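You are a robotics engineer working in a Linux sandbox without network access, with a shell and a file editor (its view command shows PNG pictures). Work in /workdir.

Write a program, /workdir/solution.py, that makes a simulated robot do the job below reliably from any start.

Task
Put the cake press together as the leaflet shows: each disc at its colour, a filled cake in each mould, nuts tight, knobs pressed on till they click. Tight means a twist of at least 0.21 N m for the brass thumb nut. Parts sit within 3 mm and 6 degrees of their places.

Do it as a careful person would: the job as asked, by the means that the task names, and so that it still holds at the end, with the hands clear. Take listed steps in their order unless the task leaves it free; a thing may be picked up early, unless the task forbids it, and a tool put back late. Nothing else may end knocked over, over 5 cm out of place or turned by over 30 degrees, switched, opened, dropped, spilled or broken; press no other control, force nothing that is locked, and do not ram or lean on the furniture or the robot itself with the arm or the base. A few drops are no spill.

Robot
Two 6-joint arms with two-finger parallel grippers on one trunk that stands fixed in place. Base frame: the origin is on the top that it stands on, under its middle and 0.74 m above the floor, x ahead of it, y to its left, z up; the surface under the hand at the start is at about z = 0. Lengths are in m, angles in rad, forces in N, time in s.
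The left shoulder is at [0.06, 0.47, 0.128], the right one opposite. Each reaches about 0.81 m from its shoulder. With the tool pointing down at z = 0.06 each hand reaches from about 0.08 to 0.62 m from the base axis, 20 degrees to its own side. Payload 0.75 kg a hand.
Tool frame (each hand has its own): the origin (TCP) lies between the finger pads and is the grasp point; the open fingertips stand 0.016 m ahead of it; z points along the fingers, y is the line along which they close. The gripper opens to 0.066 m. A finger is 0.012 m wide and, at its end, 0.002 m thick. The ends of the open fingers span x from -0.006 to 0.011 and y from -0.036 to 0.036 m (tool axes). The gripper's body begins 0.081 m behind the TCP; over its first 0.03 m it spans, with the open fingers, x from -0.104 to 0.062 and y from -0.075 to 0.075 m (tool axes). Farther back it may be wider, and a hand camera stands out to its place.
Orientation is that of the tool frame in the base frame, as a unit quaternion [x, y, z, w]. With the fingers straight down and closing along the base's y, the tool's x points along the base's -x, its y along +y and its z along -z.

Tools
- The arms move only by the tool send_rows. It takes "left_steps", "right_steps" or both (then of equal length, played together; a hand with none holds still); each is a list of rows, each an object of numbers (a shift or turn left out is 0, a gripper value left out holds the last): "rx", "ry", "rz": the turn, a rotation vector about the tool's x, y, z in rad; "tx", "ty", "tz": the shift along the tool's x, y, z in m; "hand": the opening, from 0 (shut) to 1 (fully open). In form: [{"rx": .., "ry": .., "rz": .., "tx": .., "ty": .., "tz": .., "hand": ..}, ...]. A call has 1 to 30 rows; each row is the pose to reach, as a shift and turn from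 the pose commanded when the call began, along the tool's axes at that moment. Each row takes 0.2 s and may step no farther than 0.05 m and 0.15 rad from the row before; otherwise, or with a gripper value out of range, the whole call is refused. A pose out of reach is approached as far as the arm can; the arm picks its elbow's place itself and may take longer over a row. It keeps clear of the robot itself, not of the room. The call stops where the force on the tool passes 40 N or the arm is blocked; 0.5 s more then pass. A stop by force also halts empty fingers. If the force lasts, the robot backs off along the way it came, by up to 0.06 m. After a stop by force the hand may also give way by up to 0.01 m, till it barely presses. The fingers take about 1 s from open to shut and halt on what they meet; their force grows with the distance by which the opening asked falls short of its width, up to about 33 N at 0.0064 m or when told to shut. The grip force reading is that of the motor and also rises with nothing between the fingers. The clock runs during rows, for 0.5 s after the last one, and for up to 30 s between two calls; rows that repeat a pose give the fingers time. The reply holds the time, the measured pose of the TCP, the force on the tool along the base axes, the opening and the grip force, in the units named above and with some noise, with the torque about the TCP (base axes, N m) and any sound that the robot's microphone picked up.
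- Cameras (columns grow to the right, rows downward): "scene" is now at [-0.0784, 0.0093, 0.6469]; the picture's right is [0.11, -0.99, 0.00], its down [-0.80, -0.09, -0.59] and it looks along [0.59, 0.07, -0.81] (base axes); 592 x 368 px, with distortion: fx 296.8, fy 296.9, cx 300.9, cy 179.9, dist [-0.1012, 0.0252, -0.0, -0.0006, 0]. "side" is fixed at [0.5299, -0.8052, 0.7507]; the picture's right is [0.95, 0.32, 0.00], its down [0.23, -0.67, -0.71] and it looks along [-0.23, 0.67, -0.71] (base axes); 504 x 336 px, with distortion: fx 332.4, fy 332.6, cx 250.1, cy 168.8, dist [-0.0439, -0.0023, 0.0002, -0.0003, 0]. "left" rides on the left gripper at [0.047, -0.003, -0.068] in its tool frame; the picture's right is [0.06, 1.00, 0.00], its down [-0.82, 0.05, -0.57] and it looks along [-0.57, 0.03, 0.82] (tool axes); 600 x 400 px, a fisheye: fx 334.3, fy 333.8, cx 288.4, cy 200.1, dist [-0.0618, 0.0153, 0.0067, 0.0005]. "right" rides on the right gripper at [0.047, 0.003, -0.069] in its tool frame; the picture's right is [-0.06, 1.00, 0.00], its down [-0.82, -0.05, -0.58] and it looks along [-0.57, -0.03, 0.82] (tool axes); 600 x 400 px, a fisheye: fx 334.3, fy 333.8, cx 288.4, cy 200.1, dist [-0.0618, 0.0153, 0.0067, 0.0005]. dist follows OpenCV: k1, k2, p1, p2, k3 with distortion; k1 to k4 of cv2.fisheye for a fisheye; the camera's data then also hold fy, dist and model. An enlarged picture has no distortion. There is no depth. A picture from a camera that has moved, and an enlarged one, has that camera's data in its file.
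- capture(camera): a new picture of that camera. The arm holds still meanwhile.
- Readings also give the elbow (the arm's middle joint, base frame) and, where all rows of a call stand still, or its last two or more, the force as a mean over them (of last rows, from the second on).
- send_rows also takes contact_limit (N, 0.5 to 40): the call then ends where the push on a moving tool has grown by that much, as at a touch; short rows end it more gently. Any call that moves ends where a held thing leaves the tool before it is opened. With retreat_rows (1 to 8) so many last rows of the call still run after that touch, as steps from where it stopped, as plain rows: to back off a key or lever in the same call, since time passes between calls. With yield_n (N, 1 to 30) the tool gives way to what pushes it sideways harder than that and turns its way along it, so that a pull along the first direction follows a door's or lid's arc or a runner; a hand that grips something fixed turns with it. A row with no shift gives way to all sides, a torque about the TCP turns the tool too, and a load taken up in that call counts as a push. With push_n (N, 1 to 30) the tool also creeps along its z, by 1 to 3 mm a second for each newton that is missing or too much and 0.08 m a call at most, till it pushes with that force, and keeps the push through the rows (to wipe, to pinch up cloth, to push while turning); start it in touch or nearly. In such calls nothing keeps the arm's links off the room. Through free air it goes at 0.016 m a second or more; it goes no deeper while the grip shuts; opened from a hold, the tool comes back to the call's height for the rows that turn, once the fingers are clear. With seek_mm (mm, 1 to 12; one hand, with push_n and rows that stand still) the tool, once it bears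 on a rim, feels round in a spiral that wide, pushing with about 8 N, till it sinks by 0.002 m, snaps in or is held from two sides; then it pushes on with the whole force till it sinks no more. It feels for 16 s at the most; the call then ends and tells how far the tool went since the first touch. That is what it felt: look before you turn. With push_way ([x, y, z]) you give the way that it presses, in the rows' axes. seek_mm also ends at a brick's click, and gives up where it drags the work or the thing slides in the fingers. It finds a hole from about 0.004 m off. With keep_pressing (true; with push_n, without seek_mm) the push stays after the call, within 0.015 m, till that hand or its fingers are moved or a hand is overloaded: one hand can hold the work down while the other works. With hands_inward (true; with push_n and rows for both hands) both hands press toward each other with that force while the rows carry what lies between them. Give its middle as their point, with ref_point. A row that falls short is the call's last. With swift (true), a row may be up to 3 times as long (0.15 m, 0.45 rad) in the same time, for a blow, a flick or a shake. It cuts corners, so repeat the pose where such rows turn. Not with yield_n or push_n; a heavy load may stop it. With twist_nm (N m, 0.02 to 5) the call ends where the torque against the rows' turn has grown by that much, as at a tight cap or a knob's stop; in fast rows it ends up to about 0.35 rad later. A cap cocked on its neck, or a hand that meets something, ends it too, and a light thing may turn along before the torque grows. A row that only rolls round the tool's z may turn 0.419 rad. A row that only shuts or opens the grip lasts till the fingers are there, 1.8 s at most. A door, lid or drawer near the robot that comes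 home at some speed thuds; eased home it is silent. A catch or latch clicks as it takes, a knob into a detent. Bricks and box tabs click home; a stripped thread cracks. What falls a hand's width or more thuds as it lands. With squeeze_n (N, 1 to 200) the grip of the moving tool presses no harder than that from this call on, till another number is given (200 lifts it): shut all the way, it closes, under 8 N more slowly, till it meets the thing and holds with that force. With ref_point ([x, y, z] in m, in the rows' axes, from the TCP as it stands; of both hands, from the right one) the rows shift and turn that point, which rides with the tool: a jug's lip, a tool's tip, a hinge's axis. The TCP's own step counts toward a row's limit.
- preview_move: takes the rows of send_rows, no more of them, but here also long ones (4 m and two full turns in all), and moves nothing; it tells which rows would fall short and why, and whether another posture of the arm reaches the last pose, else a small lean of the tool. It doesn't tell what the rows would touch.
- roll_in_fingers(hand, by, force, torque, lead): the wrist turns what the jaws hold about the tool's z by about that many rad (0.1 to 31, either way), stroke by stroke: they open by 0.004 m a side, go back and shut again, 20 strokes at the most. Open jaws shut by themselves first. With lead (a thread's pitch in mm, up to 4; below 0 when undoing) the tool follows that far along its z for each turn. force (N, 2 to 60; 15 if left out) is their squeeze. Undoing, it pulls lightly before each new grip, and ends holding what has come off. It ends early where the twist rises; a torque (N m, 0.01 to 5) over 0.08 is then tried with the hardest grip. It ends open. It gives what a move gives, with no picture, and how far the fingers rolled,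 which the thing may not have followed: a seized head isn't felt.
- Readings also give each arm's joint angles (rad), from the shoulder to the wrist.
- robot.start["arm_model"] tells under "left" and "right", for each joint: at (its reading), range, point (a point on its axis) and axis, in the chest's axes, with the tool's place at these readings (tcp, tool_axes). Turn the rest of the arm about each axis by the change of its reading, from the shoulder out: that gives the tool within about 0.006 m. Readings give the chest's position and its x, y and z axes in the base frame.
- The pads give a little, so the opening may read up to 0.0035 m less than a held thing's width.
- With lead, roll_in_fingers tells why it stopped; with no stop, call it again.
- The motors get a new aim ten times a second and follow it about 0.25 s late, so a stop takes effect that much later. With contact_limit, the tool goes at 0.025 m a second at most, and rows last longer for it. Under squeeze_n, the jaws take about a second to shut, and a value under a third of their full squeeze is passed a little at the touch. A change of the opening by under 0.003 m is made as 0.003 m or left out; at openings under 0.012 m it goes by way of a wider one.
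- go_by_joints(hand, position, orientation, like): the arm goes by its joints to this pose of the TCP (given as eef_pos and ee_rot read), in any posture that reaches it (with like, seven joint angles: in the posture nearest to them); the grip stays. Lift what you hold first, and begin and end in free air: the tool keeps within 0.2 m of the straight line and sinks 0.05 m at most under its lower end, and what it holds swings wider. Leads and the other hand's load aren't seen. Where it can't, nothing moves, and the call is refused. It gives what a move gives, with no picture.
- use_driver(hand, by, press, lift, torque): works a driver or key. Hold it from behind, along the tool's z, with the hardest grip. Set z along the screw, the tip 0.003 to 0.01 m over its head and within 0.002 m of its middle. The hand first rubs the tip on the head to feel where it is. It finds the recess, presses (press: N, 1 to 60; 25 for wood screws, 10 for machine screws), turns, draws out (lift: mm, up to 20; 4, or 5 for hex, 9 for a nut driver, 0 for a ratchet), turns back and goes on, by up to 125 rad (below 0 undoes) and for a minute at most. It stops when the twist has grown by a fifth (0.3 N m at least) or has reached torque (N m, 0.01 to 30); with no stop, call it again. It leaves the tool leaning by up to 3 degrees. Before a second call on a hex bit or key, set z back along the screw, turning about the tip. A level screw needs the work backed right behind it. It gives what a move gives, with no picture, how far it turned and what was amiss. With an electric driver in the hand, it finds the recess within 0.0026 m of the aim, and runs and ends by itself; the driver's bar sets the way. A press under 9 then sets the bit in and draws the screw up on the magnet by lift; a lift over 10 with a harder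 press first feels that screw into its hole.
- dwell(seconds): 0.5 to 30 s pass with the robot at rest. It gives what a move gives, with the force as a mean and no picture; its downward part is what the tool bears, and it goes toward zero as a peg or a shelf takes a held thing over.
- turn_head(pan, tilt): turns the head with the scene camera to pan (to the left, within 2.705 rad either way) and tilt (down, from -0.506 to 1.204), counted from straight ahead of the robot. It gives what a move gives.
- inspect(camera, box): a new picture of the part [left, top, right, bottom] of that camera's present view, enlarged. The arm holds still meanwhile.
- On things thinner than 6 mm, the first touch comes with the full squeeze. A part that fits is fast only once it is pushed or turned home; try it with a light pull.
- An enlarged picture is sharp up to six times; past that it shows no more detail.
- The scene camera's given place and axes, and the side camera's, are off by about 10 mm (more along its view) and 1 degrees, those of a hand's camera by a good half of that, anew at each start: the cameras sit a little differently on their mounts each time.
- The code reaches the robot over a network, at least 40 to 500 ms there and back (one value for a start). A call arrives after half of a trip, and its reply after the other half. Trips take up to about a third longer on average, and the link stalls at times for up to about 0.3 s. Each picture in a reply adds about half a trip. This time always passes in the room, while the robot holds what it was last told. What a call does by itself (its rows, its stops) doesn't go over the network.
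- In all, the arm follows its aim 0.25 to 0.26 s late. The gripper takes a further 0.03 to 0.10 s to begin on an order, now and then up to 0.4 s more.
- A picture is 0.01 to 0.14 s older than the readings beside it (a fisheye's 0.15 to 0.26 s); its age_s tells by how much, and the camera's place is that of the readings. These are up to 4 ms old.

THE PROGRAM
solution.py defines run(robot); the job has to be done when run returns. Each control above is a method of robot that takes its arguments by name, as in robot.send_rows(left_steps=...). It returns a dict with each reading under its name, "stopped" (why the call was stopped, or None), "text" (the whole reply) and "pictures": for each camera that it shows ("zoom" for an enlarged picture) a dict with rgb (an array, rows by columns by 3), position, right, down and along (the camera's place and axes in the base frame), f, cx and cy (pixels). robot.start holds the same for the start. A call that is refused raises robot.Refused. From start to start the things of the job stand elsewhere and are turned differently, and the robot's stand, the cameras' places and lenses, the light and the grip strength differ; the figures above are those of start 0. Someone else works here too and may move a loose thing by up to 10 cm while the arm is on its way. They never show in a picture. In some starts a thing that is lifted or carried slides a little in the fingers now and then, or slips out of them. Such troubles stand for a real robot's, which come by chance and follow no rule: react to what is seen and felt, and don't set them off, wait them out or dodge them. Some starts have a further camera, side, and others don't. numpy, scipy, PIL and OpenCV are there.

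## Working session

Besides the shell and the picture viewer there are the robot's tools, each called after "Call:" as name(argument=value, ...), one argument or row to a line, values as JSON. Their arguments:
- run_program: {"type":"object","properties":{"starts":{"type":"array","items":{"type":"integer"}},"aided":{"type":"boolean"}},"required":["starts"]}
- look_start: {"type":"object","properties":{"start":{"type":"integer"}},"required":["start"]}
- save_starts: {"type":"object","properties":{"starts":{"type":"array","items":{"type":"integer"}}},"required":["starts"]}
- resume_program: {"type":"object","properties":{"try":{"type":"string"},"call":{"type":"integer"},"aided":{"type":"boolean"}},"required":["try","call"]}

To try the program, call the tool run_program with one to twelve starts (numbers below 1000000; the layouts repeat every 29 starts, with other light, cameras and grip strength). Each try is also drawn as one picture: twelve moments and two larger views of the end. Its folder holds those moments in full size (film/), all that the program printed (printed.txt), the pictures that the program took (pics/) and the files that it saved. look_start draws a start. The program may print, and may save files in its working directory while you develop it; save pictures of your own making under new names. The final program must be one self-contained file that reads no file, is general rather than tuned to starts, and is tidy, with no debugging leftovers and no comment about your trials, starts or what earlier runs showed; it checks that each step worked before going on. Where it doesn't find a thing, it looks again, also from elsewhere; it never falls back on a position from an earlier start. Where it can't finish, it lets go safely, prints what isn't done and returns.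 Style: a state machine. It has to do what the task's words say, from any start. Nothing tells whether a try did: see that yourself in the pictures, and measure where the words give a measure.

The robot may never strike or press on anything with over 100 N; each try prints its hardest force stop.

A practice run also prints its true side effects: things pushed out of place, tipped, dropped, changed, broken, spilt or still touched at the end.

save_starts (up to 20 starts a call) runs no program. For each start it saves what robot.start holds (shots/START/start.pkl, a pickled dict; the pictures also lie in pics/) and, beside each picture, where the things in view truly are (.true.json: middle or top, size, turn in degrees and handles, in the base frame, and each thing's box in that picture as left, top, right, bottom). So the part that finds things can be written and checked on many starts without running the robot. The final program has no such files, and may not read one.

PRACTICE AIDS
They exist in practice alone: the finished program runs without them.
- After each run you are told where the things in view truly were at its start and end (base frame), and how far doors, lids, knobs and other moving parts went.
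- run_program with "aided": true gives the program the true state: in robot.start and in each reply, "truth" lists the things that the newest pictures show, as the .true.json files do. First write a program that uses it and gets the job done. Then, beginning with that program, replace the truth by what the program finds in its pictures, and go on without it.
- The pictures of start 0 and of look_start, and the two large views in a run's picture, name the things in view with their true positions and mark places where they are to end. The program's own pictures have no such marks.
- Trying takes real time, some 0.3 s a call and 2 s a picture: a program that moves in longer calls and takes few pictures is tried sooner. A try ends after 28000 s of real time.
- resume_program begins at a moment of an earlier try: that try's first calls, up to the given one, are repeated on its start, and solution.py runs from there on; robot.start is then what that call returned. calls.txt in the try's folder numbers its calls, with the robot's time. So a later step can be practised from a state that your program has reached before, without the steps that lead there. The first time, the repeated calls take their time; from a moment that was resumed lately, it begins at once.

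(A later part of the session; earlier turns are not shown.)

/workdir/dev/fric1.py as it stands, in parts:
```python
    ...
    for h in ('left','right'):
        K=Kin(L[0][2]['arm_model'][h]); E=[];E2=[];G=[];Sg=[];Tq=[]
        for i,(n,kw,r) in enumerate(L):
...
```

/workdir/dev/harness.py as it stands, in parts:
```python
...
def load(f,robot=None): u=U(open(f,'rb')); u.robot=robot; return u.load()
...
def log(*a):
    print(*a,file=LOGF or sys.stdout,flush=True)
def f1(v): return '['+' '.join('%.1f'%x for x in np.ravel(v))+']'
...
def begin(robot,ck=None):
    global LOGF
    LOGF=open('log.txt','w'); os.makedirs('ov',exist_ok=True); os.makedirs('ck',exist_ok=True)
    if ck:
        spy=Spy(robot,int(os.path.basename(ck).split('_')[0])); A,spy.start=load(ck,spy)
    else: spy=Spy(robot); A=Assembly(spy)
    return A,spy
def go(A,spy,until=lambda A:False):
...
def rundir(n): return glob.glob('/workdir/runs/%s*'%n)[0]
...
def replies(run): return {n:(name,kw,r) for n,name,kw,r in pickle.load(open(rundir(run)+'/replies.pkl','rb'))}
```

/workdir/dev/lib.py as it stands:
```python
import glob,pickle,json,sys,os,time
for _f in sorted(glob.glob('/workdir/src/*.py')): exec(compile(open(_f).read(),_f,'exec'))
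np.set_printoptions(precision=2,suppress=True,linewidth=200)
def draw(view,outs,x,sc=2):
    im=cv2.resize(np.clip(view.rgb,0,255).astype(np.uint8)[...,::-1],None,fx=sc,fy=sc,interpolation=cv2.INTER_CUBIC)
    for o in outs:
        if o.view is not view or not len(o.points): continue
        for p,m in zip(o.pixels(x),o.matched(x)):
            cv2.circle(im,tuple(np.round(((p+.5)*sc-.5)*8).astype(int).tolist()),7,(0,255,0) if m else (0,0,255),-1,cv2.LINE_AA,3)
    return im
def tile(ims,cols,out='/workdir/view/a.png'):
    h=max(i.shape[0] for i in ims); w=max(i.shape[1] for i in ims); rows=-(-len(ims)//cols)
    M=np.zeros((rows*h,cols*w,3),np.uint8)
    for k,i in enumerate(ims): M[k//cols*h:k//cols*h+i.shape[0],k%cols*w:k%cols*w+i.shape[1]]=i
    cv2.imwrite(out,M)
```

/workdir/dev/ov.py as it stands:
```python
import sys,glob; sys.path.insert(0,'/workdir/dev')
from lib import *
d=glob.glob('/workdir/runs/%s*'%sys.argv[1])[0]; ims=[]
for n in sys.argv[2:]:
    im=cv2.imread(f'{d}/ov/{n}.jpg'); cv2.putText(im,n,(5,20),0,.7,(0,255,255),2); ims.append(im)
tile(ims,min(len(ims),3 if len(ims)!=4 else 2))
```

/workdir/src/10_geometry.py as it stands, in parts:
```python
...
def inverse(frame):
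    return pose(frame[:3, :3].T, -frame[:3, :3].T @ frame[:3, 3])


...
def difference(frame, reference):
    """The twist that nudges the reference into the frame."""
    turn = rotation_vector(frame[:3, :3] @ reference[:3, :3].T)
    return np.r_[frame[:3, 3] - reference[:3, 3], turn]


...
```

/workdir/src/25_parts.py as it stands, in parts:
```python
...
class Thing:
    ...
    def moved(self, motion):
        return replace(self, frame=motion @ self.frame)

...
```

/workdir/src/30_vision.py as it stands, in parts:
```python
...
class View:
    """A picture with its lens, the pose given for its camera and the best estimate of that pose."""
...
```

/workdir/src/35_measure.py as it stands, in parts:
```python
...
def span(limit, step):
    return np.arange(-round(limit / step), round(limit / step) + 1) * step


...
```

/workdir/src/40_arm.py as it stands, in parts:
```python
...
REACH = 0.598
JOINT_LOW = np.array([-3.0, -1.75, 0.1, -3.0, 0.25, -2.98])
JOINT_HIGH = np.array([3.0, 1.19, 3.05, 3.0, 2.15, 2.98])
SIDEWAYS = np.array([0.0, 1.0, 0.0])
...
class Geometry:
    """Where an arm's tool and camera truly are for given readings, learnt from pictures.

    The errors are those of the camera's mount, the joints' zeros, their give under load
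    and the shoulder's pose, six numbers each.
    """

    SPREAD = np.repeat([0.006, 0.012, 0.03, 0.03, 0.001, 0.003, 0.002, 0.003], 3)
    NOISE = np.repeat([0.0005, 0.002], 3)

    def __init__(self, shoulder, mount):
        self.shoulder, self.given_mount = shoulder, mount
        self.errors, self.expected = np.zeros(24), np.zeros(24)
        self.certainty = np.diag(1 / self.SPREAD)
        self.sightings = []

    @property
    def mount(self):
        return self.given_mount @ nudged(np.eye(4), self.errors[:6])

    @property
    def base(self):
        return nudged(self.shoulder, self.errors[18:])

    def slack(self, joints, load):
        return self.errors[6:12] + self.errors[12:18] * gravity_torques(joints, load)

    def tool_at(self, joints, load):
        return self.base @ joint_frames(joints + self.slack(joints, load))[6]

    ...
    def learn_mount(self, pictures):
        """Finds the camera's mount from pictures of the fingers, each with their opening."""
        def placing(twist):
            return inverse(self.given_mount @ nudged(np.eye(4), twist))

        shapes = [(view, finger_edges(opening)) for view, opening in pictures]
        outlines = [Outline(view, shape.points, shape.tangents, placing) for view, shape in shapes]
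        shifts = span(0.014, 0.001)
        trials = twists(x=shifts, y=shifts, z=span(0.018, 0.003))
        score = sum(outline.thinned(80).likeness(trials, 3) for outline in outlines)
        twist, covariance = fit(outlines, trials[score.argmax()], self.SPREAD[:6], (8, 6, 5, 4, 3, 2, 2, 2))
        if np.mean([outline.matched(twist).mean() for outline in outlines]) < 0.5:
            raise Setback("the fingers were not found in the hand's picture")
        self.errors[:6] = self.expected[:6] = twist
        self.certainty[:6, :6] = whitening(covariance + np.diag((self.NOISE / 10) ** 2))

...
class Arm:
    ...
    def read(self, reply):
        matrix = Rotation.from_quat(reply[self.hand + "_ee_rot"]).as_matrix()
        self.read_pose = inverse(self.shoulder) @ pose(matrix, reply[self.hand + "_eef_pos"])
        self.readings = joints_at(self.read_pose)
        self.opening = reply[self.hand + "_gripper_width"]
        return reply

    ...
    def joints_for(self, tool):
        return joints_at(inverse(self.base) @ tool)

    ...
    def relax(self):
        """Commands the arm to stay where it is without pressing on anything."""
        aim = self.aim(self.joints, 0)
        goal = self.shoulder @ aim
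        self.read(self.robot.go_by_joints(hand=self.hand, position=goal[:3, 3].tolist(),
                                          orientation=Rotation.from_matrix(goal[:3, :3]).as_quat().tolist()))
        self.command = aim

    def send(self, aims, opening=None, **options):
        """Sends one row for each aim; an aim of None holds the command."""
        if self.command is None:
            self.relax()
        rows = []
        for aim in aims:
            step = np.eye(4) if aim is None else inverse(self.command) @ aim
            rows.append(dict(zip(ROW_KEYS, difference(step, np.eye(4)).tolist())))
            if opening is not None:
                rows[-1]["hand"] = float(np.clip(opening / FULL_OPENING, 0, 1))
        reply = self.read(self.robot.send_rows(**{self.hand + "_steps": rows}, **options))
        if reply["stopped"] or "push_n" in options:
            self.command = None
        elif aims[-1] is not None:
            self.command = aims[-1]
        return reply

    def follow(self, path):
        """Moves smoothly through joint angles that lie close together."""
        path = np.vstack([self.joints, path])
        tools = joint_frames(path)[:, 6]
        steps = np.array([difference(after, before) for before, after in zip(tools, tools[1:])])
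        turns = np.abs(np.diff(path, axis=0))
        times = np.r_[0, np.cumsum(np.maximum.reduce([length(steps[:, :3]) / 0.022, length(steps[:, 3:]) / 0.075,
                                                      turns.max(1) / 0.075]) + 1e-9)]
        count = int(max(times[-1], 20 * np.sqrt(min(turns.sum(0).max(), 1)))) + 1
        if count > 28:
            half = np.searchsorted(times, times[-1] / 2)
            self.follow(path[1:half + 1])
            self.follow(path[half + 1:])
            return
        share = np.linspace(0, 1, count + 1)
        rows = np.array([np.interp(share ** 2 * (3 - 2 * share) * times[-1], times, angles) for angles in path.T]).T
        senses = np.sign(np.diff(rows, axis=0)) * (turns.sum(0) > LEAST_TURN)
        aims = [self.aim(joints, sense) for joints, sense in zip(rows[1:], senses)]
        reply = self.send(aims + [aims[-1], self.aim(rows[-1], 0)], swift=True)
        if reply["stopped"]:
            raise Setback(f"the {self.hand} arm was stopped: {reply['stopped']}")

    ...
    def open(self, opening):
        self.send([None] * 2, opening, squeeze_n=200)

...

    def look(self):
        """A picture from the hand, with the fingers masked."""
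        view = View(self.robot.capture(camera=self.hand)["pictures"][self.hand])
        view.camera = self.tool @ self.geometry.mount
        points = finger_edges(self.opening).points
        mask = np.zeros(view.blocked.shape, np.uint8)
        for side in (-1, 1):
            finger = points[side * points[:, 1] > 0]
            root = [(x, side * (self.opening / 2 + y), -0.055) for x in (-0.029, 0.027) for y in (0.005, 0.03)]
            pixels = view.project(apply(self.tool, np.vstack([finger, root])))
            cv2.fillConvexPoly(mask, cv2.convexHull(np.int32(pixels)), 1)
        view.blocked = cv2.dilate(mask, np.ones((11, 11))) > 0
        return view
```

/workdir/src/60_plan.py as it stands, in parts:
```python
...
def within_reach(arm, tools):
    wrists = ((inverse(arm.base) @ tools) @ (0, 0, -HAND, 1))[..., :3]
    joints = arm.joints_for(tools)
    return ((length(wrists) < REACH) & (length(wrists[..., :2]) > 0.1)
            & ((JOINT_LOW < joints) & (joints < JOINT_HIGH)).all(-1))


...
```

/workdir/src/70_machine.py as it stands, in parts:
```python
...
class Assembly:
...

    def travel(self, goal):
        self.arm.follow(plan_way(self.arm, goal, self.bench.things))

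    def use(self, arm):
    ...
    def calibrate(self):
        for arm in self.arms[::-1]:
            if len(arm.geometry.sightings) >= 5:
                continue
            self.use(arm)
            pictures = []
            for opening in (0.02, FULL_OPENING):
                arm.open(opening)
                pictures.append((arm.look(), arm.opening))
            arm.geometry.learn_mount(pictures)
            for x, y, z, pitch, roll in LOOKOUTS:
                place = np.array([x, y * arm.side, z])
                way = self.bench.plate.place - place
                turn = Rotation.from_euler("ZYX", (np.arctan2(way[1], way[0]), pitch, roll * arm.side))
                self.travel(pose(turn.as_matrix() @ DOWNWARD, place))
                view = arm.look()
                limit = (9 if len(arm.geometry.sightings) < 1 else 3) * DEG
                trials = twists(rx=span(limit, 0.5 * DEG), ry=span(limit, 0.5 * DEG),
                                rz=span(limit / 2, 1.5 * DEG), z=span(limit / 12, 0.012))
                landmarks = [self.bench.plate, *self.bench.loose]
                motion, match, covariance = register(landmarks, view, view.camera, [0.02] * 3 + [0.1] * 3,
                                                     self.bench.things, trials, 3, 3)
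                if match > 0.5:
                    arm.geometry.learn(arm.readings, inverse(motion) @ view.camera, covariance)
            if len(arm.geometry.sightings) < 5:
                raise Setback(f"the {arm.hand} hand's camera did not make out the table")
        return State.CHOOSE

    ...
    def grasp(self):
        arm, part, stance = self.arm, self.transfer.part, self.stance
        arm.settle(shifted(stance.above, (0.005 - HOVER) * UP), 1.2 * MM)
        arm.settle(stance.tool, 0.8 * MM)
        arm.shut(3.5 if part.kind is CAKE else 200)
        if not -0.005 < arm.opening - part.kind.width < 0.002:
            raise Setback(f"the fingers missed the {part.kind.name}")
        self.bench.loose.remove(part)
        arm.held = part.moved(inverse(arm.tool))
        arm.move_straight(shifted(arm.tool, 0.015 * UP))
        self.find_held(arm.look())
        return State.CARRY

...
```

View /workdir/view/a.png

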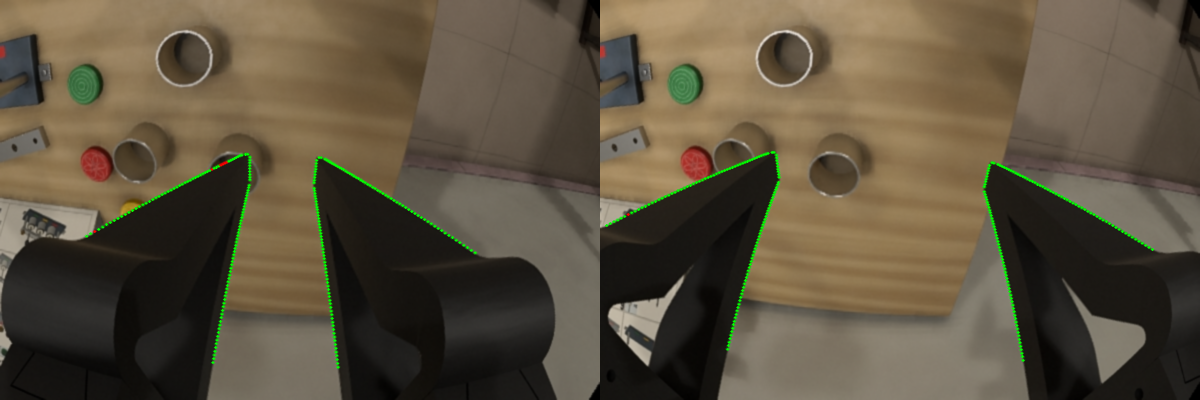

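```bash
cd /workdir; python3 - <<'E'
p='/workdir/src/40_arm.py'; s=open(p).read()
s=s.replace('''    def look(self):
        """A picture from the hand, with the fingers masked."""
        view = View(self.robot.capture(camera=self.hand)["pictures"][self.hand])
''','''    def capture(self):
        return View(self.robot.capture(camera=self.hand)["pictures"][self.hand])

    def look(self):
        """A picture from the hand, with its true pose and the fingers masked."""
        view = self.capture()
''')
s=s.replace("z=span(0.018, 0.003))","z=span(0.03, 0.003))").replace("shifts = span(0.014, 0.001)","shifts = span(0.016, 0.001)").replace("np.repeat([0.006, 0.012,","np.repeat([0.008, 0.012,").replace("0.03, 0.03, 0.001, 0.003, 0.002, 0.003]","0.04, 0.04, 0.001, 0.003, 0.002, 0.003]")
open(p,'w').write(s)
p='/workdir/src/70_machine.py'; s=open(p).read().replace("pictures.append((arm.look(), arm.opening))","pictures.append((arm.capture(), arm.opening))"); open(p,'w').write(s)
E
```

```text
(no output)
```

Call:
run_program(
  starts=[9],
  aided=true,
)

```text
start 9: the program ran to its end; ended at 150 s after 69 calls; force stops 0; side effects: press die is still touched; picture: runs/010_start9/film.png
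truly, at the start (base frame, m): red pattern disc middle [0.437, 0.253, 0.007], turned -20.0 degrees; tall ring mould middle [0.288, 0.403, 0.025], turned 11.0 degrees; filled cake middle [0.237, -0.349, 0.017], turned -99.0 degrees; plunger middle [0.151, 0.045, 0.057], turned -93.0 degrees; yellow pattern disc middle [0.52, 0.303, 0.007], turned -67.0 degrees; tall ring mould middle [0.406, 0.337, 0.025], turned -92.0 degrees; filled cake middle [0.311, -0.362, 0.017], turned -29.0 degrees; plunger middle [0.445, -0.226, 0.057], turned -93.0 degrees; green pattern disc middle [0.322, 0.254, 0.007], turned -40.0 degrees; tall ring mould middle [0.416, 0.455, 0.025], turned -64.0 degrees; filled cake middle [0.385, -0.374, 0.017], turned 41.0 degrees; plunger middle [0.498, -0.307, 0.057], turned -77.0 degrees; guide bar middle [0.425, 0.011, 0.006], turned -78.0 degrees; black knob middle [0.167, 0.211, 0.014], turned -102.0 degrees; black knob middle [0.089, 0.25, 0.014], turned 114.0 degrees; black knob middle [0.168, 0.36, 0.014], turned -98.0 degrees
truly, at the end (base frame, m): red pattern disc middle [0.441, 0.24, 0.026], turned -22.0 degrees; tall ring mould middle [0.288, 0.403, 0.025], turned 11.0 degrees; filled cake middle [0.237, -0.349, 0.017], turned -99.0 degrees; plunger middle [0.151, 0.045, 0.057], turned -93.0 degrees; yellow pattern disc middle [0.52, 0.303, 0.007], turned -67.0 degrees; tall ring mould middle [0.406, 0.337, 0.025], turned -92.0 degrees; filled cake middle [0.311, -0.362, 0.017], turned -29.0 degrees; plunger middle [0.445, -0.226, 0.057], turned -93.0 degrees; green pattern disc middle [0.322, 0.254, 0.007], turned -40.0 degrees; tall ring mould middle [0.416, 0.455, 0.025], turned -64.0 degrees; filled cake middle [0.385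, -0.374, 0.017], turned 41.0 degrees; plunger middle [0.498, -0.307, 0.057], turned -77.0 degrees; guide bar middle [0.425, 0.011, 0.006], turned -78.0 degrees; black knob middle [0.167, 0.211, 0.014], turned -102.0 degrees; black knob middle [0.089, 0.25, 0.014], turned 114.0 degrees; black knob middle [0.168, 0.36, 0.014], turned -98.0 degrees
Setback in GRASP: the disc is not in the fingers as it was
```

```bash
cd /workdir; tail -n +10 runs/010*/log.txt | cut -c1-220 | head -70
```

```text
    ov8 calibrate all m=0.86 [4.1 -0.4 -2.0 6.0 -26.3 18.9]
    ov9 calibrate all m=0.83 [-0.2 1.3 1.1 -3.1 2.1 3.4]
    ov10 calibrate all m=0.90 [0.8 -0.6 -1.3 -0.9 -0.0 -0.5]
    #45 send_rows: left hand out of reach, approached as far as the arm can: row 20 (row 20: joint 5 at its end (1 is at the shoulder); short by 0.003 m and 0.035 rad)
    ov11 calibrate all m=0.87 [-1.0 1.0 -0.7 4.9 3.2 -0.9]
    ov12 calibrate all m=0.82 [0.2 -0.8 0.2 1.0 -0.7 -1.4]
    ov13 calibrate all m=0.90 [0.2 0.3 0.3 0.6 1.2 1.7]
    ov14 calibrate all m=0.86 [-0.6 0.3 0.3 -0.6 2.2 -1.4]
  CALIBRATE #12 t=116 cpu=13.2 
CHOOSE #52 t=116 cpu=0.1 disc 0 left final from [435.8 252.4 -0.0] lean 10 cost 2.9
    ov15 approach disc m=0.78 [0.7 -0.3 -0.6 0.0 0.0 -0.0]
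  APPROACH #52 t=128 cpu=0.1 
    ov16 find_held disc m=0.38 [1.1 -0.3 -0.1 -0.3 46.0 -0.0]
!! Setback in GRASP: the disc is not in the fingers as it was
  GRASP #56 t=150 cpu=0.1 w=49.2 part-goal [143.9 146.4 1.7]
  RECOVER #69 t=150 cpu=0.0 w=49.2 part-goal [143.9 146.4 1.7]
```

```bash
cd /workdir; python3 dev/ov.py 010 15 16; cd dev; cat > t.py <<'E'
from harness import *
R=replies('010'); A,_=load(rundir('010')+'/ck/0056_GRASP.pkl'); a=A.arm
for n in range(55,69):
    name,kw,r=R[n]
    if name=='send_rows': a.read(r); print(n,len(kw['left_steps']),f1(difference(a.tool,A.stance.tool)*1000),r['left_gripper_width'],r['left_gripper_force'],r['left_contact_force'])
print(a.readings, [ (j['range']) for j in pickle.load(open('/workdir/shots/9/start.pkl','rb'))['arm_model']['left']['joints']])
E
python3 t.py
```

```text
55 18 [4.0 -8.9 38.2 -27.6 -14.7 -23.3] 0.0659 0.1 [7.5, -4.6, 0.1]
57 7 [5.2 -9.2 18.7 -27.9 -14.6 -27.1] 0.0659 0.0 [3.5, -1.7, -0.3]
58 6 [4.0 -8.7 18.3 -27.9 -14.6 -27.1] 0.0659 0.1 [0.7, -0.2, -2.1]
59 6 [3.4 -8.5 19.3 -27.2 -12.8 -25.1] 0.0659 0.1 [-7.0, 4.3, -3.0]
60 6 [5.1 -9.4 21.5 -28.5 -16.5 -27.1] 0.0659 0.0 [-0.8, 0.8, -0.5]
61 6 [5.3 -9.0 21.5 -28.3 -16.6 -25.2] 0.0659 0.1 [-9.8, 6.6, -2.9]
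62 7 [5.0 -8.8 5.2 -30.0 -13.9 -31.3] 0.0659 0.0 [7.7, -4.8, -1.7]
63 6 [5.8 -8.7 5.7 -30.1 -16.1 -25.0] 0.0659 0.1 [7.2, -5.5, 0.9]
64 6 [6.2 -9.2 5.8 -31.3 -19.9 -25.1] 0.0659 0.1 [1.7, 0.0, -1.2]
65 6 [5.8 -9.6 7.2 -30.2 -16.0 -25.0] 0.0659 0.2 [-10.2, 5.7, -2.0]
66 6 [5.6 -9.0 5.8 -32.5 -17.5 -23.0] 0.0659 0.1 [-1.2, 0.7, -0.3]
67 4 [5.5 -9.0 6.1 -29.0 -18.5 -27.1] 0.0492 29.2 [1.6, -0.8, 0.5]
68 6 [11.7 -17.4 24.7 -53.8 -31.5 -55.1] 0.0492 29.2 [3.1, -1.3, -2.2]Traceback (most recent call last):
  File "/workdir/dev/t.py", line 6, in <module>
    print(a.readings, [ (j['range']) for j in pickle.load(open('/workdir/shots/9/start.pkl','rb'))['arm_model']['left']['joints']])
                                              ~~~~~~~~~~~~~~~~~~~~~~~~~~~~~~~~~~~~~~~~~~~~~~~~~~~~~~~~~~~~~~~~~~~~~~~~~^^^^^^^^^^
KeyError: 'joints'
```

View /workdir/view/a.png

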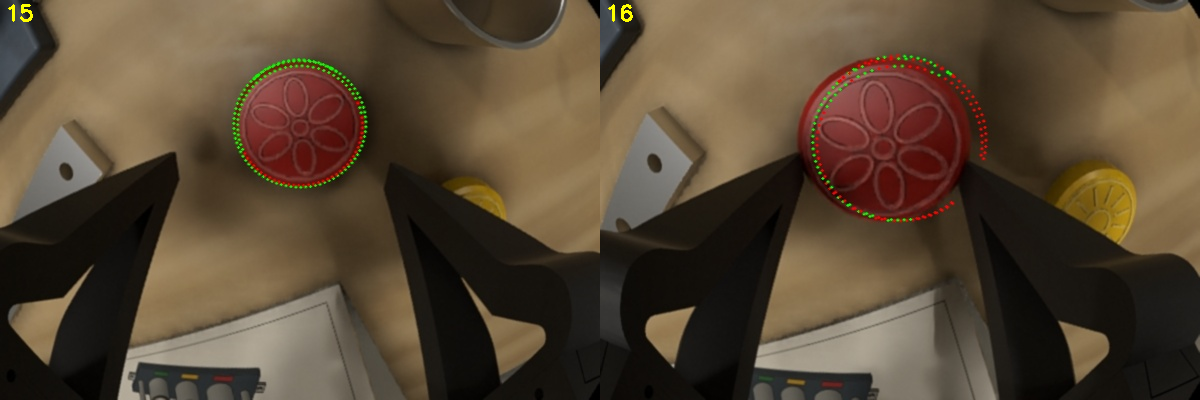

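```bash
cd /workdir; python3 - <<'E'
import pickle,glob
print([j['range'] for j in pickle.load(open('/workdir/shots/9/start.pkl','rb'))['arm_model']['left'].values() if isinstance(j,dict) and 'range' in j] or pickle.load(open('/workdir/shots/9/start.pkl','rb'))['arm_model']['left'].get('range'))
r=[x for x in pickle.load(open(glob.glob('runs/010*/replies.pkl')[0],'rb')) if x[0]==45][0]; print(len(r[2]['left_steps']),[k for k in r[3] if not k.startswith(('left_','right'))],r[3]['stopped'])
p='/workdir/src/40_arm.py'; s=open(p).read()
s=s.replace('''        if reply["stopped"] or "push_n" in options:''','''        if reply["stopped"] or "push_n" in options or "out of reach" in reply["text"]:''')
s=s.replace("        path = np.vstack([self.joints, path])\n","        path = np.vstack([self.joints, np.clip(path, *self.limits)])\n")
s=s.replace('''    @property
    def tool(self):''','''    @property
    def limits(self):
        return np.array([JOINT_LOW, JOINT_HIGH]) + self.geometry.errors[6:12]

    @property
    def tool(self):''')
s=s.replace("JOINT_LOW = np.array([-3.0, -1.75, 0.1,","JOINT_LOW = np.array([-3.0, -1.75, 0.4,").replace("3.0, 2.15, 2.98])","3.0, 2.1, 2.98])")
open(p,'w').write(s)
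p='/workdir/src/60_plan.py'; s=open(p).read()
s=s.replace("    joints = arm.joints_for(tools)\n","    joints, (low, high) = arm.joints_for(tools), arm.limits\n").replace("((JOINT_LOW < joints) & (joints < JOINT_HIGH))","((low < joints) & (joints < high))")
open(p,'w').write(s)
p='/workdir/src/70_machine.py'; s=open(p).read()
s=s.replace("        arm.held = part.moved(inverse(arm.tool))\n","        arm.held = part.moved(inverse(arm.tool))\n        arm.held.frame[1, 3] = 0\n")
s=s.replace("    def travel(self, goal):\n","    def travel(self, goal):\n        self.arm.relax()\n")
open(p,'w').write(s)
E
cat > solution.py <<'E'
import sys; sys.path.insert(0,'/workdir/dev')
from harness import *
def run(robot):
    ck=open('/workdir/dev/resume.txt').read().split()
    A,spy=begin(robot,glob.glob(rundir(ck[0])+'/ck/%s*'%ck[1])[0] if ck and robot.start.get('clock',1)>0 else None)
    go(A,spy,eval('lambda A:'+(open('/workdir/dev/until.txt').read().strip() or 'False')))
E
echo "010 0052_CHOOSE" > dev/resume.txt; echo > dev/until.txt
```

```text
[[-3.05433, 3.05433], [-1.81514, 1.22173], [0.0, 0.0], [0.03491, 3.10669], [-3.05433, 3.05433], [-1.8326, 2.19911], [-3.05433, 3.05433]]
23 ['stopped', 'text', 'clock', 'left hand out of reach, approached as far as the arm can', "left joints allow a turn about the tool's z of", 'chest position', 'chest axes', 'head pan, tilt', 'truth'] None
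```

Call:
resume_program(
  try="010_start9",
  call=52,
  aided=true,
)

```text
start 9: the program ran to its end; ended at 405 s after 167 calls; force stops 0; side effects: press cake is still touched; picture: runs/011_start9/film.png
truly, at the start (base frame, m): red pattern disc middle [0.437, 0.253, 0.007], turned -20.0 degrees; tall ring mould middle [0.288, 0.403, 0.025], turned 11.0 degrees; filled cake middle [0.237, -0.349, 0.017], turned -99.0 degrees; plunger middle [0.151, 0.045, 0.057], turned -93.0 degrees; yellow pattern disc middle [0.52, 0.303, 0.007], turned -67.0 degrees; tall ring mould middle [0.406, 0.337, 0.025], turned -92.0 degrees; filled cake middle [0.311, -0.362, 0.017], turned -29.0 degrees; plunger middle [0.445, -0.226, 0.057], turned -93.0 degrees; green pattern disc middle [0.322, 0.254, 0.007], turned -40.0 degrees; tall ring mould middle [0.416, 0.455, 0.025], turned -64.0 degrees; filled cake middle [0.385, -0.374, 0.017], turned 41.0 degrees; plunger middle [0.498, -0.307, 0.057], turned -77.0 degrees; guide bar middle [0.425, 0.011, 0.006], turned -78.0 degrees; black knob middle [0.167, 0.211, 0.014], turned -102.0 degrees; black knob middle [0.089, 0.25, 0.014], turned 114.0 degrees; black knob middle [0.168, 0.36, 0.014], turned -98.0 degrees
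truly, at the end (base frame, m): red pattern disc middle [0.299, 0.098, 0.023], turned -40.0 degrees; tall ring mould middle [0.3, -0.069, 0.041], turned -38.0 degrees; filled cake middle [0.237, -0.349, 0.017], turned -99.0 degrees; plunger middle [0.151, 0.045, 0.057], turned -93.0 degrees; yellow pattern disc middle [0.301, 0.014, 0.023], turned -117.0 degrees; tall ring mould middle [0.299, 0.097, 0.041], turned -132.0 degrees; filled cake middle [0.311, -0.362, 0.017], turned -29.0 degrees; plunger middle [0.445, -0.226, 0.057], turned -93.0 degrees; green pattern disc middle [0.3, -0.068, 0.023], turned -60.0 degrees; tall ring mould middle [0.301, 0.013, 0.041], turned -124.0 degrees; filled cake middle [0.385, -0.374, 0.017], turned 41.0 degrees; plunger middle [0.498, -0.307, 0.057], turned -77.0 degrees; guide bar middle [0.425, 0.011, 0.006], turned -78.0 degrees; black knob middle [0.167, 0.211, 0.014], turned -102.0 degrees; black knob middle [0.089, 0.25, 0.014], turned 114.0 degrees; black knob middle [0.168, 0.36, 0.014], turned -98.0 degrees
Setback in GRASP: the fingers missed the cake
```

```bash
cd /workdir; cat runs/011*/log.txt | cut -c1-220 | head -70
```

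```text
CHOOSE #52 t=0 cpu=0.1 disc 0 left final from [435.8 252.4 -0.0] lean 10 cost 2.9
    ov1 approach disc m=0.76 [0.9 -0.3 -0.4 0.0 0.0 -0.0]
  APPROACH #52 t=128 cpu=0.1 
    ov2 find_held disc m=0.80 [-0.3 -0.0 2.4 -0.2 21.1 -0.0]
  GRASP #57 t=136 cpu=0.1 w=50.0 part-goal [138.0 154.8 -3.7]
  CARRY #62 t=142 cpu=0.2 w=50.0 part-goal [-1.3 -0.4 18.4]
    ov3 find_plate plate m=0.89 [0.2 -0.3 0.1 -0.2 0.3 -1.0]
    ov4 find_held disc m=0.75 [0.4 -0.1 -1.9 0.4 -6.6 0.0]
    ov5 find_plate plate m=0.89 [-0.1 -0.2 0.1 0.0 0.2 -1.0]
    ov6 find_held disc m=0.80 [0.1 0.1 -0.9 0.2 -10.7 0.0]
  LOWER #64 t=147 cpu=0.2 w=50.0 part-goal [-0.2 0.6 -0.2]
  RELEASE #69 t=151 cpu=0.0 
    ov7 find_plate plate m=0.83 [0.1 0.0 -0.1 0.0 0.4 0.4]
    ov8 verify disc m=0.76 [-0.3 -0.0 -0.3 0.0 0.0 -0.0]
  VERIFY #71 t=151 cpu=0.1 part-goal [-0.6 0.6 -0.3] tilt 0.0
CHOOSE #72 t=151 cpu=0.0 disc 1 left final from [518.0 302.4 -0.0] lean 0 cost 0.1
    ov9 approach disc m=0.79 [1.2 0.2 -0.0 -0.0 0.0 -0.0]
  APPROACH #72 t=159 cpu=0.2 
    ov10 find_held disc m=0.91 [0.5 0.1 0.4 -0.8 6.9 0.0]
  GRASP #76 t=168 cpu=0.1 w=50.2 part-goal [220.1 287.8 -0.1]
  CARRY #82 t=175 cpu=0.2 w=50.3 part-goal [-0.0 0.2 17.8]
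    ov11 find_plate plate m=0.85 [0.3 -0.1 0.1 0.0 0.0 0.4]
    ov12 find_held disc m=0.90 [0.0 -0.0 0.2 0.2 4.8 -0.0]
    ov13 find_plate plate m=0.87 [-0.4 -0.3 -0.1 0.0 0.1 -0.1]
    ov14 find_held disc m=0.91 [0.0 -0.1 -0.4 0.7 -6.0 -0.0]
  LOWER #84 t=192 cpu=0.2 w=50.3 part-goal [0.5 -0.3 -0.1]
  RELEASE #97 t=196 cpu=0.0 
    ov15 find_plate plate m=0.83 [0.0 -0.1 -0.2 0.1 -0.0 -1.6]
    ov16 verify disc m=0.87 [0.0 -0.1 -0.1 0.0 0.0 -0.0]
  VERIFY #99 t=196 cpu=0.1 part-goal [0.6 -0.5 -0.1] tilt 0.0
CHOOSE #100 t=196 cpu=0.1 disc 2 left final from [321.0 253.8 0.0] lean 10 cost 2.9
    ov17 approach disc m=0.87 [0.2 0.1 -0.8 0.0 0.0 -0.0]
  APPROACH #100 t=204 cpu=0.3 
    ov18 find_held disc m=0.83 [-0.0 0.1 -0.0 1.3 6.5 -0.0]
  GRASP #104 t=216 cpu=0.1 w=50.5 part-goal [21.7 319.9 -1.8]
  CARRY #111 t=224 cpu=0.3 w=50.5 part-goal [0.5 -0.1 16.7]
    ov19 find_plate plate m=0.92 [-0.0 -0.4 0.0 -0.0 0.1 -0.1]
    ov20 find_held disc m=0.91 [-0.0 0.1 0.2 -1.0 3.2 0.0]
    ov21 find_plate plate m=0.93 [0.0 -0.2 -0.3 -0.0 -0.0 -1.2]
    ov22 find_held disc m=0.88 [0.1 -0.0 -0.0 -0.6 1.0 0.0]
  LOWER #113 t=237 cpu=0.2 w=50.5 part-goal [0.7 -0.8 -0.7]
  RELEASE #124 t=241 cpu=0.0 
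    ov23 find_plate plate m=0.90 [-0.4 0.8 0.2 0.0 0.2 1.4]
    ov24 verify disc m=0.82 [-0.3 0.1 -0.6 0.0 0.0 -0.0]
  VERIFY #126 t=241 cpu=0.1 part-goal [0.4 -0.8 -0.6] tilt 0.0
CHOOSE #127 t=241 cpu=0.0 mould 0 left final from [404.7 336.6 -0.0] lean 0 cost 0.0
    ov25 approach mould m=0.90 [0.8 0.3 -0.1 -0.0 -0.0 -0.0]
  APPROACH #127 t=249 cpu=0.1 
    ov26 find_held mould m=0.77 [0.1 0.1 0.2 0.3 -6.0 -0.0]
  GRASP #131 t=261 cpu=0.1 w=56.8 part-goal [106.1 240.0 -0.3]
  CARRY #139 t=268 cpu=0.2 w=56.8 part-goal [-0.5 1.6 24.9]
    ov27 find_plate plate m=0.83 [0.3 0.0 -0.0 -0.3 0.0 0.7]
    ov28 find_held mould m=0.90 [0.0 0.0 0.0 0.1 2.0 0.0]
    ov29 find_plate plate m=0.80 [-0.3 -0.3 0.0 -0.2 0.1 -1.0]
    ov30 find_held mould m=0.92 [-0.0 0.0 0.0 0.1 0.2 -0.0]
  LOWER #141 t=281 cpu=0.2 w=56.8 part-goal [-1.1 0.2 -0.2]
  RELEASE #151 t=285 cpu=0.0 
    ov31 find_plate plate m=0.83 [0.2 -0.1 0.0 -0.0 0.0 -0.1]
    ov32 verify mould m=0.87 [0.2 0.1 -0.4 -0.0 0.0 0.0]
  VERIFY #153 t=285 cpu=0.1 part-goal [-0.9 0.3 -0.4] tilt 0.0
CHOOSE #154 t=285 cpu=0.0 mould 1 left final from [415.0 453.9 -0.0] lean 0 cost 0.0
    ov33 approach mould m=0.87 [0.6 0.3 -0.1 0.0 -0.0 0.0]
  APPROACH #154 t=293 cpu=0.2 
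    ov34 find_held mould m=0.73 [0.0 -0.1 0.0 -1.4 -6.0 -0.0]
  GRASP #158 t=301 cpu=0.1 w=56.8 part-goal [116.0 439.1 -0.6]
  CARRY #163 t=309 cpu=0.2 w=56.8 part-goal [-1.0 0.4 25.0]
    ov35 find_plate plate m=0.93 [0.1 -0.4 0.0 0.0 0.1 -0.5]
    ov36 find_held mould m=0.85 [0.0 -0.0 -0.0 2.6 0.8 0.0]
    ov37 find_plate plate m=0.92 [0.4 -0.7 0.2 -0.1 -0.1 -2.3]
    ov38 find_held mould m=0.85 [-0.1 -0.0 0.0 1.0 -0.9 0.0]
```

```bash
cd /workdir
cat > dev/sum.py <<'E'
import sys,glob,re
for d in sorted(glob.glob('/workdir/runs/%s*'%sys.argv[1])):
    out=[];cur=d.split('/')[-1]
    for l in open(d+'/log.txt'):
        l=l.rstrip(); w=l.split()
        if not w: continue
        if l.startswith('CHOOSE'):
            out.append(cur); m=re.search(r'cpu=\S+ (\w+ \d \w)\w+ (\w+).*lean (\S+) cost (\S+)',l)
            cur='%s %s'%(w[1],'%s%s l%s c%s:'%(m[1],'' if m[2]=='final' else ' RELAY',m[3],m[4]) if m else 'CHOOSE')
        elif w[0].startswith('ov'):
            m=float(w[3][2:])
            if m<.65: cur+=' %s:%s%.2f'%(w[0],w[1].replace('find_','')[:4],m)
        elif w[0] in('GRASP',) and len(w)>4: cur+=' '+w[4]
        elif w[0]=='VERIFY': cur+=' '+w[2]+' '+' '.join(w[5:])
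        elif w[0].isupper() and w[0] in('APPROACH','GRASP','CARRY','LOWER','RELEASE','ALIGN'): pass
        elif w[0].isupper(): cur+=' '+w[0]+w[1]
        else: cur+='\n      '+l.strip()[:int(sys.argv[3]) if len(sys.argv)>3 else 230]
    out.append(cur); print('\n'.join(out[int(sys.argv[2]) if len(sys.argv)>2 else 0:]))
E
cat > dev/rd.py <<'E'
import sys; sys.path.insert(0,'/workdir/dev')
from harness import *
run,a0,b0=sys.argv[1],int(sys.argv[2]),int(sys.argv[3]); R=replies(run)
ck=[f for f in sorted(glob.glob(rundir(run)+'/ck/*'),key=os.path.getmtime) if int(os.path.basename(f)[:4])<b0][-1]
A,_=load(ck); a=A.arm; h=a.hand
for n in range(a0,b0+1):
    if n not in R or h+'_eef_pos' not in R[n][2]: continue
    name,kw,r=R[n]; a.read(r)
    x=difference(a.tool@a.held.frame,A.transfer.goal)[:3] if a.held else difference(a.tool,A.stance.tool)[:3]
    print(n,name[:4],len(kw.get(h+'_steps',[])),'t',r['clock'],f1(x*1000),'w',r[h+'_gripper_width'],'g',r[h+'_gripper_force'],'F',r.get(h+'_mean force',r[h+'_contact_force']),'Mz',r[h+'_moment'][2])
E
python3 dev/sum.py 011 -3; python3 dev/rd.py 011 208 219
```

```text
#154 mould 1 l l0 c0.0: w=56.8 t=329 [0.8 -1.3 -0.3] tilt 0.0
#181 mould 2 l l10 c2.9: w=57.0 t=377 [0.1 -1.6 -0.3] tilt 0.0
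#208 cake 0 r l20 c3.0:
      !! Setback in GRASP: the fingers missed the cake RECOVER#219
209 go_b 0 t 378.5 [-100.0 -124.9 260.8] w 0.0659 g 0.2 F [-0.9, -0.3, 0.2] Mz 0.0
210 send 0 t 383.3 [-100.0 -124.9 260.8] w 0.0659 g 0.1 F [-0.2, 0.4, 0.6] Mz 0.0
211 send 0 t 388.4 [-100.0 -124.9 260.8] w 0.0659 g 0.0 F [0.2, -0.7, -0.4] Mz -0.01
212 send 2 t 389.9 [-100.1 -125.1 260.8] w 0.0619 g 0.2 F [-0.69, -1.01, -1.08] Mz 0.06
213 go_b 0 t 390.7 [-100.1 -125.1 260.9] w 0.0619 g 0.0 F [-2.7, 0.1, -6.5] Mz 0.06
214 send 23 t 396.0 [2.4 -0.1 40.9] w 0.0619 g 0.0 F [2.9, 1.1, -3.2] Mz 0.05
216 send 8 t 398.4 [-1.5 -0.2 21.4] w 0.0619 g 0.1 F [-2.7, 0.7, -3.0] Mz 0.03
217 send 4 t 399.8 [-0.9 0.2 21.8] w 0.0619 g 0.0 F [1.5, 1.7, -3.4] Mz 0.03
218 send 9 t 402.2 [-0.4 0.1 -0.7] w 0.0619 g 0.1 F [1.9, 0.8, -3.0] Mz 0.02
219 send 4 t 405.2 [-0.3 -0.0 -0.5] w 0.0428 g 3.2 F [2.47, 1.35, -1.29] Mz 0.03
```

```bash
cd /workdir; sed -i 's/if not -0.005 < arm.opening - part.kind.width < 0.002:/if not 0.75 * part.kind.width - 0.002 < arm.opening < part.kind.width + 0.002:/; s/arm.shut(3.5 if/arm.shut(3 if/' src/70_machine.py; echo "011 0208_CHOOSE" > dev/resume.txt; tail -1 runs/011*/calls.txt
```

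```text
219 405.2 s send_rows
```

Call:
resume_program(
  try="011_start9",
  call=208,
  aided=true,
)

```text
start 9: the program ran to its end; ended at 708 s after 181 calls; force stops 0; side effects: none; picture: runs/012_start9/film.png
truly, at the start (base frame, m): red pattern disc middle [0.437, 0.253, 0.007], turned -20.0 degrees; tall ring mould middle [0.288, 0.403, 0.025], turned 11.0 degrees; filled cake middle [0.237, -0.349, 0.017], turned -99.0 degrees; plunger middle [0.151, 0.045, 0.057], turned -93.0 degrees; yellow pattern disc middle [0.52, 0.303, 0.007], turned -67.0 degrees; tall ring mould middle [0.406, 0.337, 0.025], turned -92.0 degrees; filled cake middle [0.311, -0.362, 0.017], turned -29.0 degrees; plunger middle [0.445, -0.226, 0.057], turned -93.0 degrees; green pattern disc middle [0.322, 0.254, 0.007], turned -40.0 degrees; tall ring mould middle [0.416, 0.455, 0.025], turned -64.0 degrees; filled cake middle [0.385, -0.374, 0.017], turned 41.0 degrees; plunger middle [0.498, -0.307, 0.057], turned -77.0 degrees; guide bar middle [0.425, 0.011, 0.006], turned -78.0 degrees; black knob middle [0.167, 0.211, 0.014], turned -102.0 degrees; black knob middle [0.089, 0.25, 0.014], turned 114.0 degrees; black knob middle [0.168, 0.36, 0.014], turned -98.0 degrees
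truly, at the end (base frame, m): tall ring mould middle [0.3, -0.067, 0.041], turned -39.0 degrees; filled cake middle [0.3, 0.012, 0.043], turned -71.0 degrees; plunger middle [0.3, 0.097, 0.113], turned -73.0 degrees; yellow pattern disc middle [0.3, 0.014, 0.023], turned -116.0 degrees; tall ring mould middle [0.3, 0.098, 0.041], turned -131.0 degrees; filled cake middle [0.298, -0.066, 0.043], turned 0.0 degrees; plunger middle [0.301, -0.067, 0.113], turned -64.0 degrees; green pattern disc middle [0.299, -0.067, 0.023], turned -60.0 degrees; tall ring mould middle [0.3, 0.013, 0.041], turned -124.0 degrees; filled cake middle [0.299, 0.1, 0.043], turned 88.0 degrees; plunger middle [0.301, 0.013, 0.113], turned -41.0 degrees; guide bar middle [0.426, 0.011, 0.006], turned -78.0 degrees; black knob middle [0.167, 0.211, 0.014], turned -102.0 degrees; black knob middle [0.089, 0.25, 0.014], turned 114.0 degrees; black knob middle [0.168, 0.36, 0.014], turned -98.0 degrees; brass thumb nut middle [0.074, -0.105, 0.009], turned 59.0 degrees
Setback in GRASP: the fingers missed the bar
```

```bash
cd /workdir; python3 dev/sum.py 012
```

```text
012_start9
#208 cake 0 r l20 c3.0: ov2:held0.54 w=43.3 ov4:held0.53 ov6:held0.50 ov8:veri0.48 t=445 [-2.3 1.0 -0.0] tilt 0.0
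#243 cake 1 r l0 c0.0: ov9:appr0.62 ov10:held0.50 w=42.8 ov12:held0.54 ov14:held0.45 ov16:veri0.50 t=489 [-2.5 -4.4 -0.6] tilt 0.0
#267 cake 2 r l0 c0.0: ov17:appr0.62 ov18:held0.52 w=44.5 ov20:held0.56 ov24:veri0.58 t=537 [-2.8 -2.9 -0.1] tilt 0.0
#296 plunger 0 l l0 c0.0: w=10.6 t=589 [-1.0 0.5 0.7] tilt 0.9
#322 plunger 1 r l0 c0.0: w=10.6 t=648 [0.7 -1.5 -2.2] tilt 0.4
#353 plunger 2 r l0 c0.0: w=10.8 ov44:held0.62 t=688 [1.0 0.4 -1.9] tilt 0.4
#378 bar 0 r l10 c3.6:
      !! Setback in GRASP: the fingers missed the bar RECOVER#389
```

```bash
cd /workdir; python3 dev/rd.py 012 384 389; grep -E "ov(1|2|4|6|9|10|12|14|16|49) " runs/012*/log.txt; python3 dev/ov.py 012 9 14 16 6 40 49
```

```text
384 send 7 t 699.4 [1.2 0.5 10.0] w 0.046 g 0.8 F [-4.3, -5.9, 5.6] Mz -0.1
385 send 5 t 701.2 [1.7 1.2 12.8] w 0.0458 g 0.0 F [-12.5, -18.4, -1.4] Mz 0.06
386 send 5 t 702.8 [1.2 1.0 9.9] w 0.046 g 0.2 F [11.4, 19.8, 9.4] Mz -0.17
387 send 5 t 704.6 [1.4 1.5 10.0] w 0.0458 g 0.0 F [13.2, 20.9, 9.1] Mz -0.14
388 send 5 t 706.2 [1.4 1.4 10.0] w 0.0458 g 0.2 F [-2.0, -0.8, 4.3] Mz -0.06
389 send 4 t 708.2 [1.9 1.3 10.3] w 0.0 g 21.9 F [-10.48, -15.88, 0.01] Mz 0.07
    ov1 approach cake m=0.67 [-2.1 -0.4 -0.1 -0.0 -0.0 -0.0]
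    ov2 find_held cake m=0.54 [0.4 0.0 -1.9 0.2 -36.9 -0.0]
    ov4 find_held cake m=0.53 [-0.5 0.1 1.0 0.3 -19.4 -0.0]
    ov6 find_held cake m=0.50 [-0.3 0.1 -0.1 0.3 -32.2 -0.0]
    ov9 approach cake m=0.62 [-0.7 -0.3 0.1 -0.0 -0.0 -0.0]
    ov10 find_held cake m=0.50 [-2.0 -0.3 3.9 -0.2 28.9 0.0]
    ov12 find_held cake m=0.54 [3.0 -0.2 -3.4 -0.2 -69.3 -0.0]
    ov14 find_held cake m=0.45 [-0.6 0.1 0.4 0.1 -30.4 0.0]
    ov16 verify cake m=0.50 [-3.4 -3.0 -0.6 0.0 -0.0 0.0]
    ov49 approach bar m=0.94 [-0.3 0.1 0.2 -0.0 -0.0 0.7]
```

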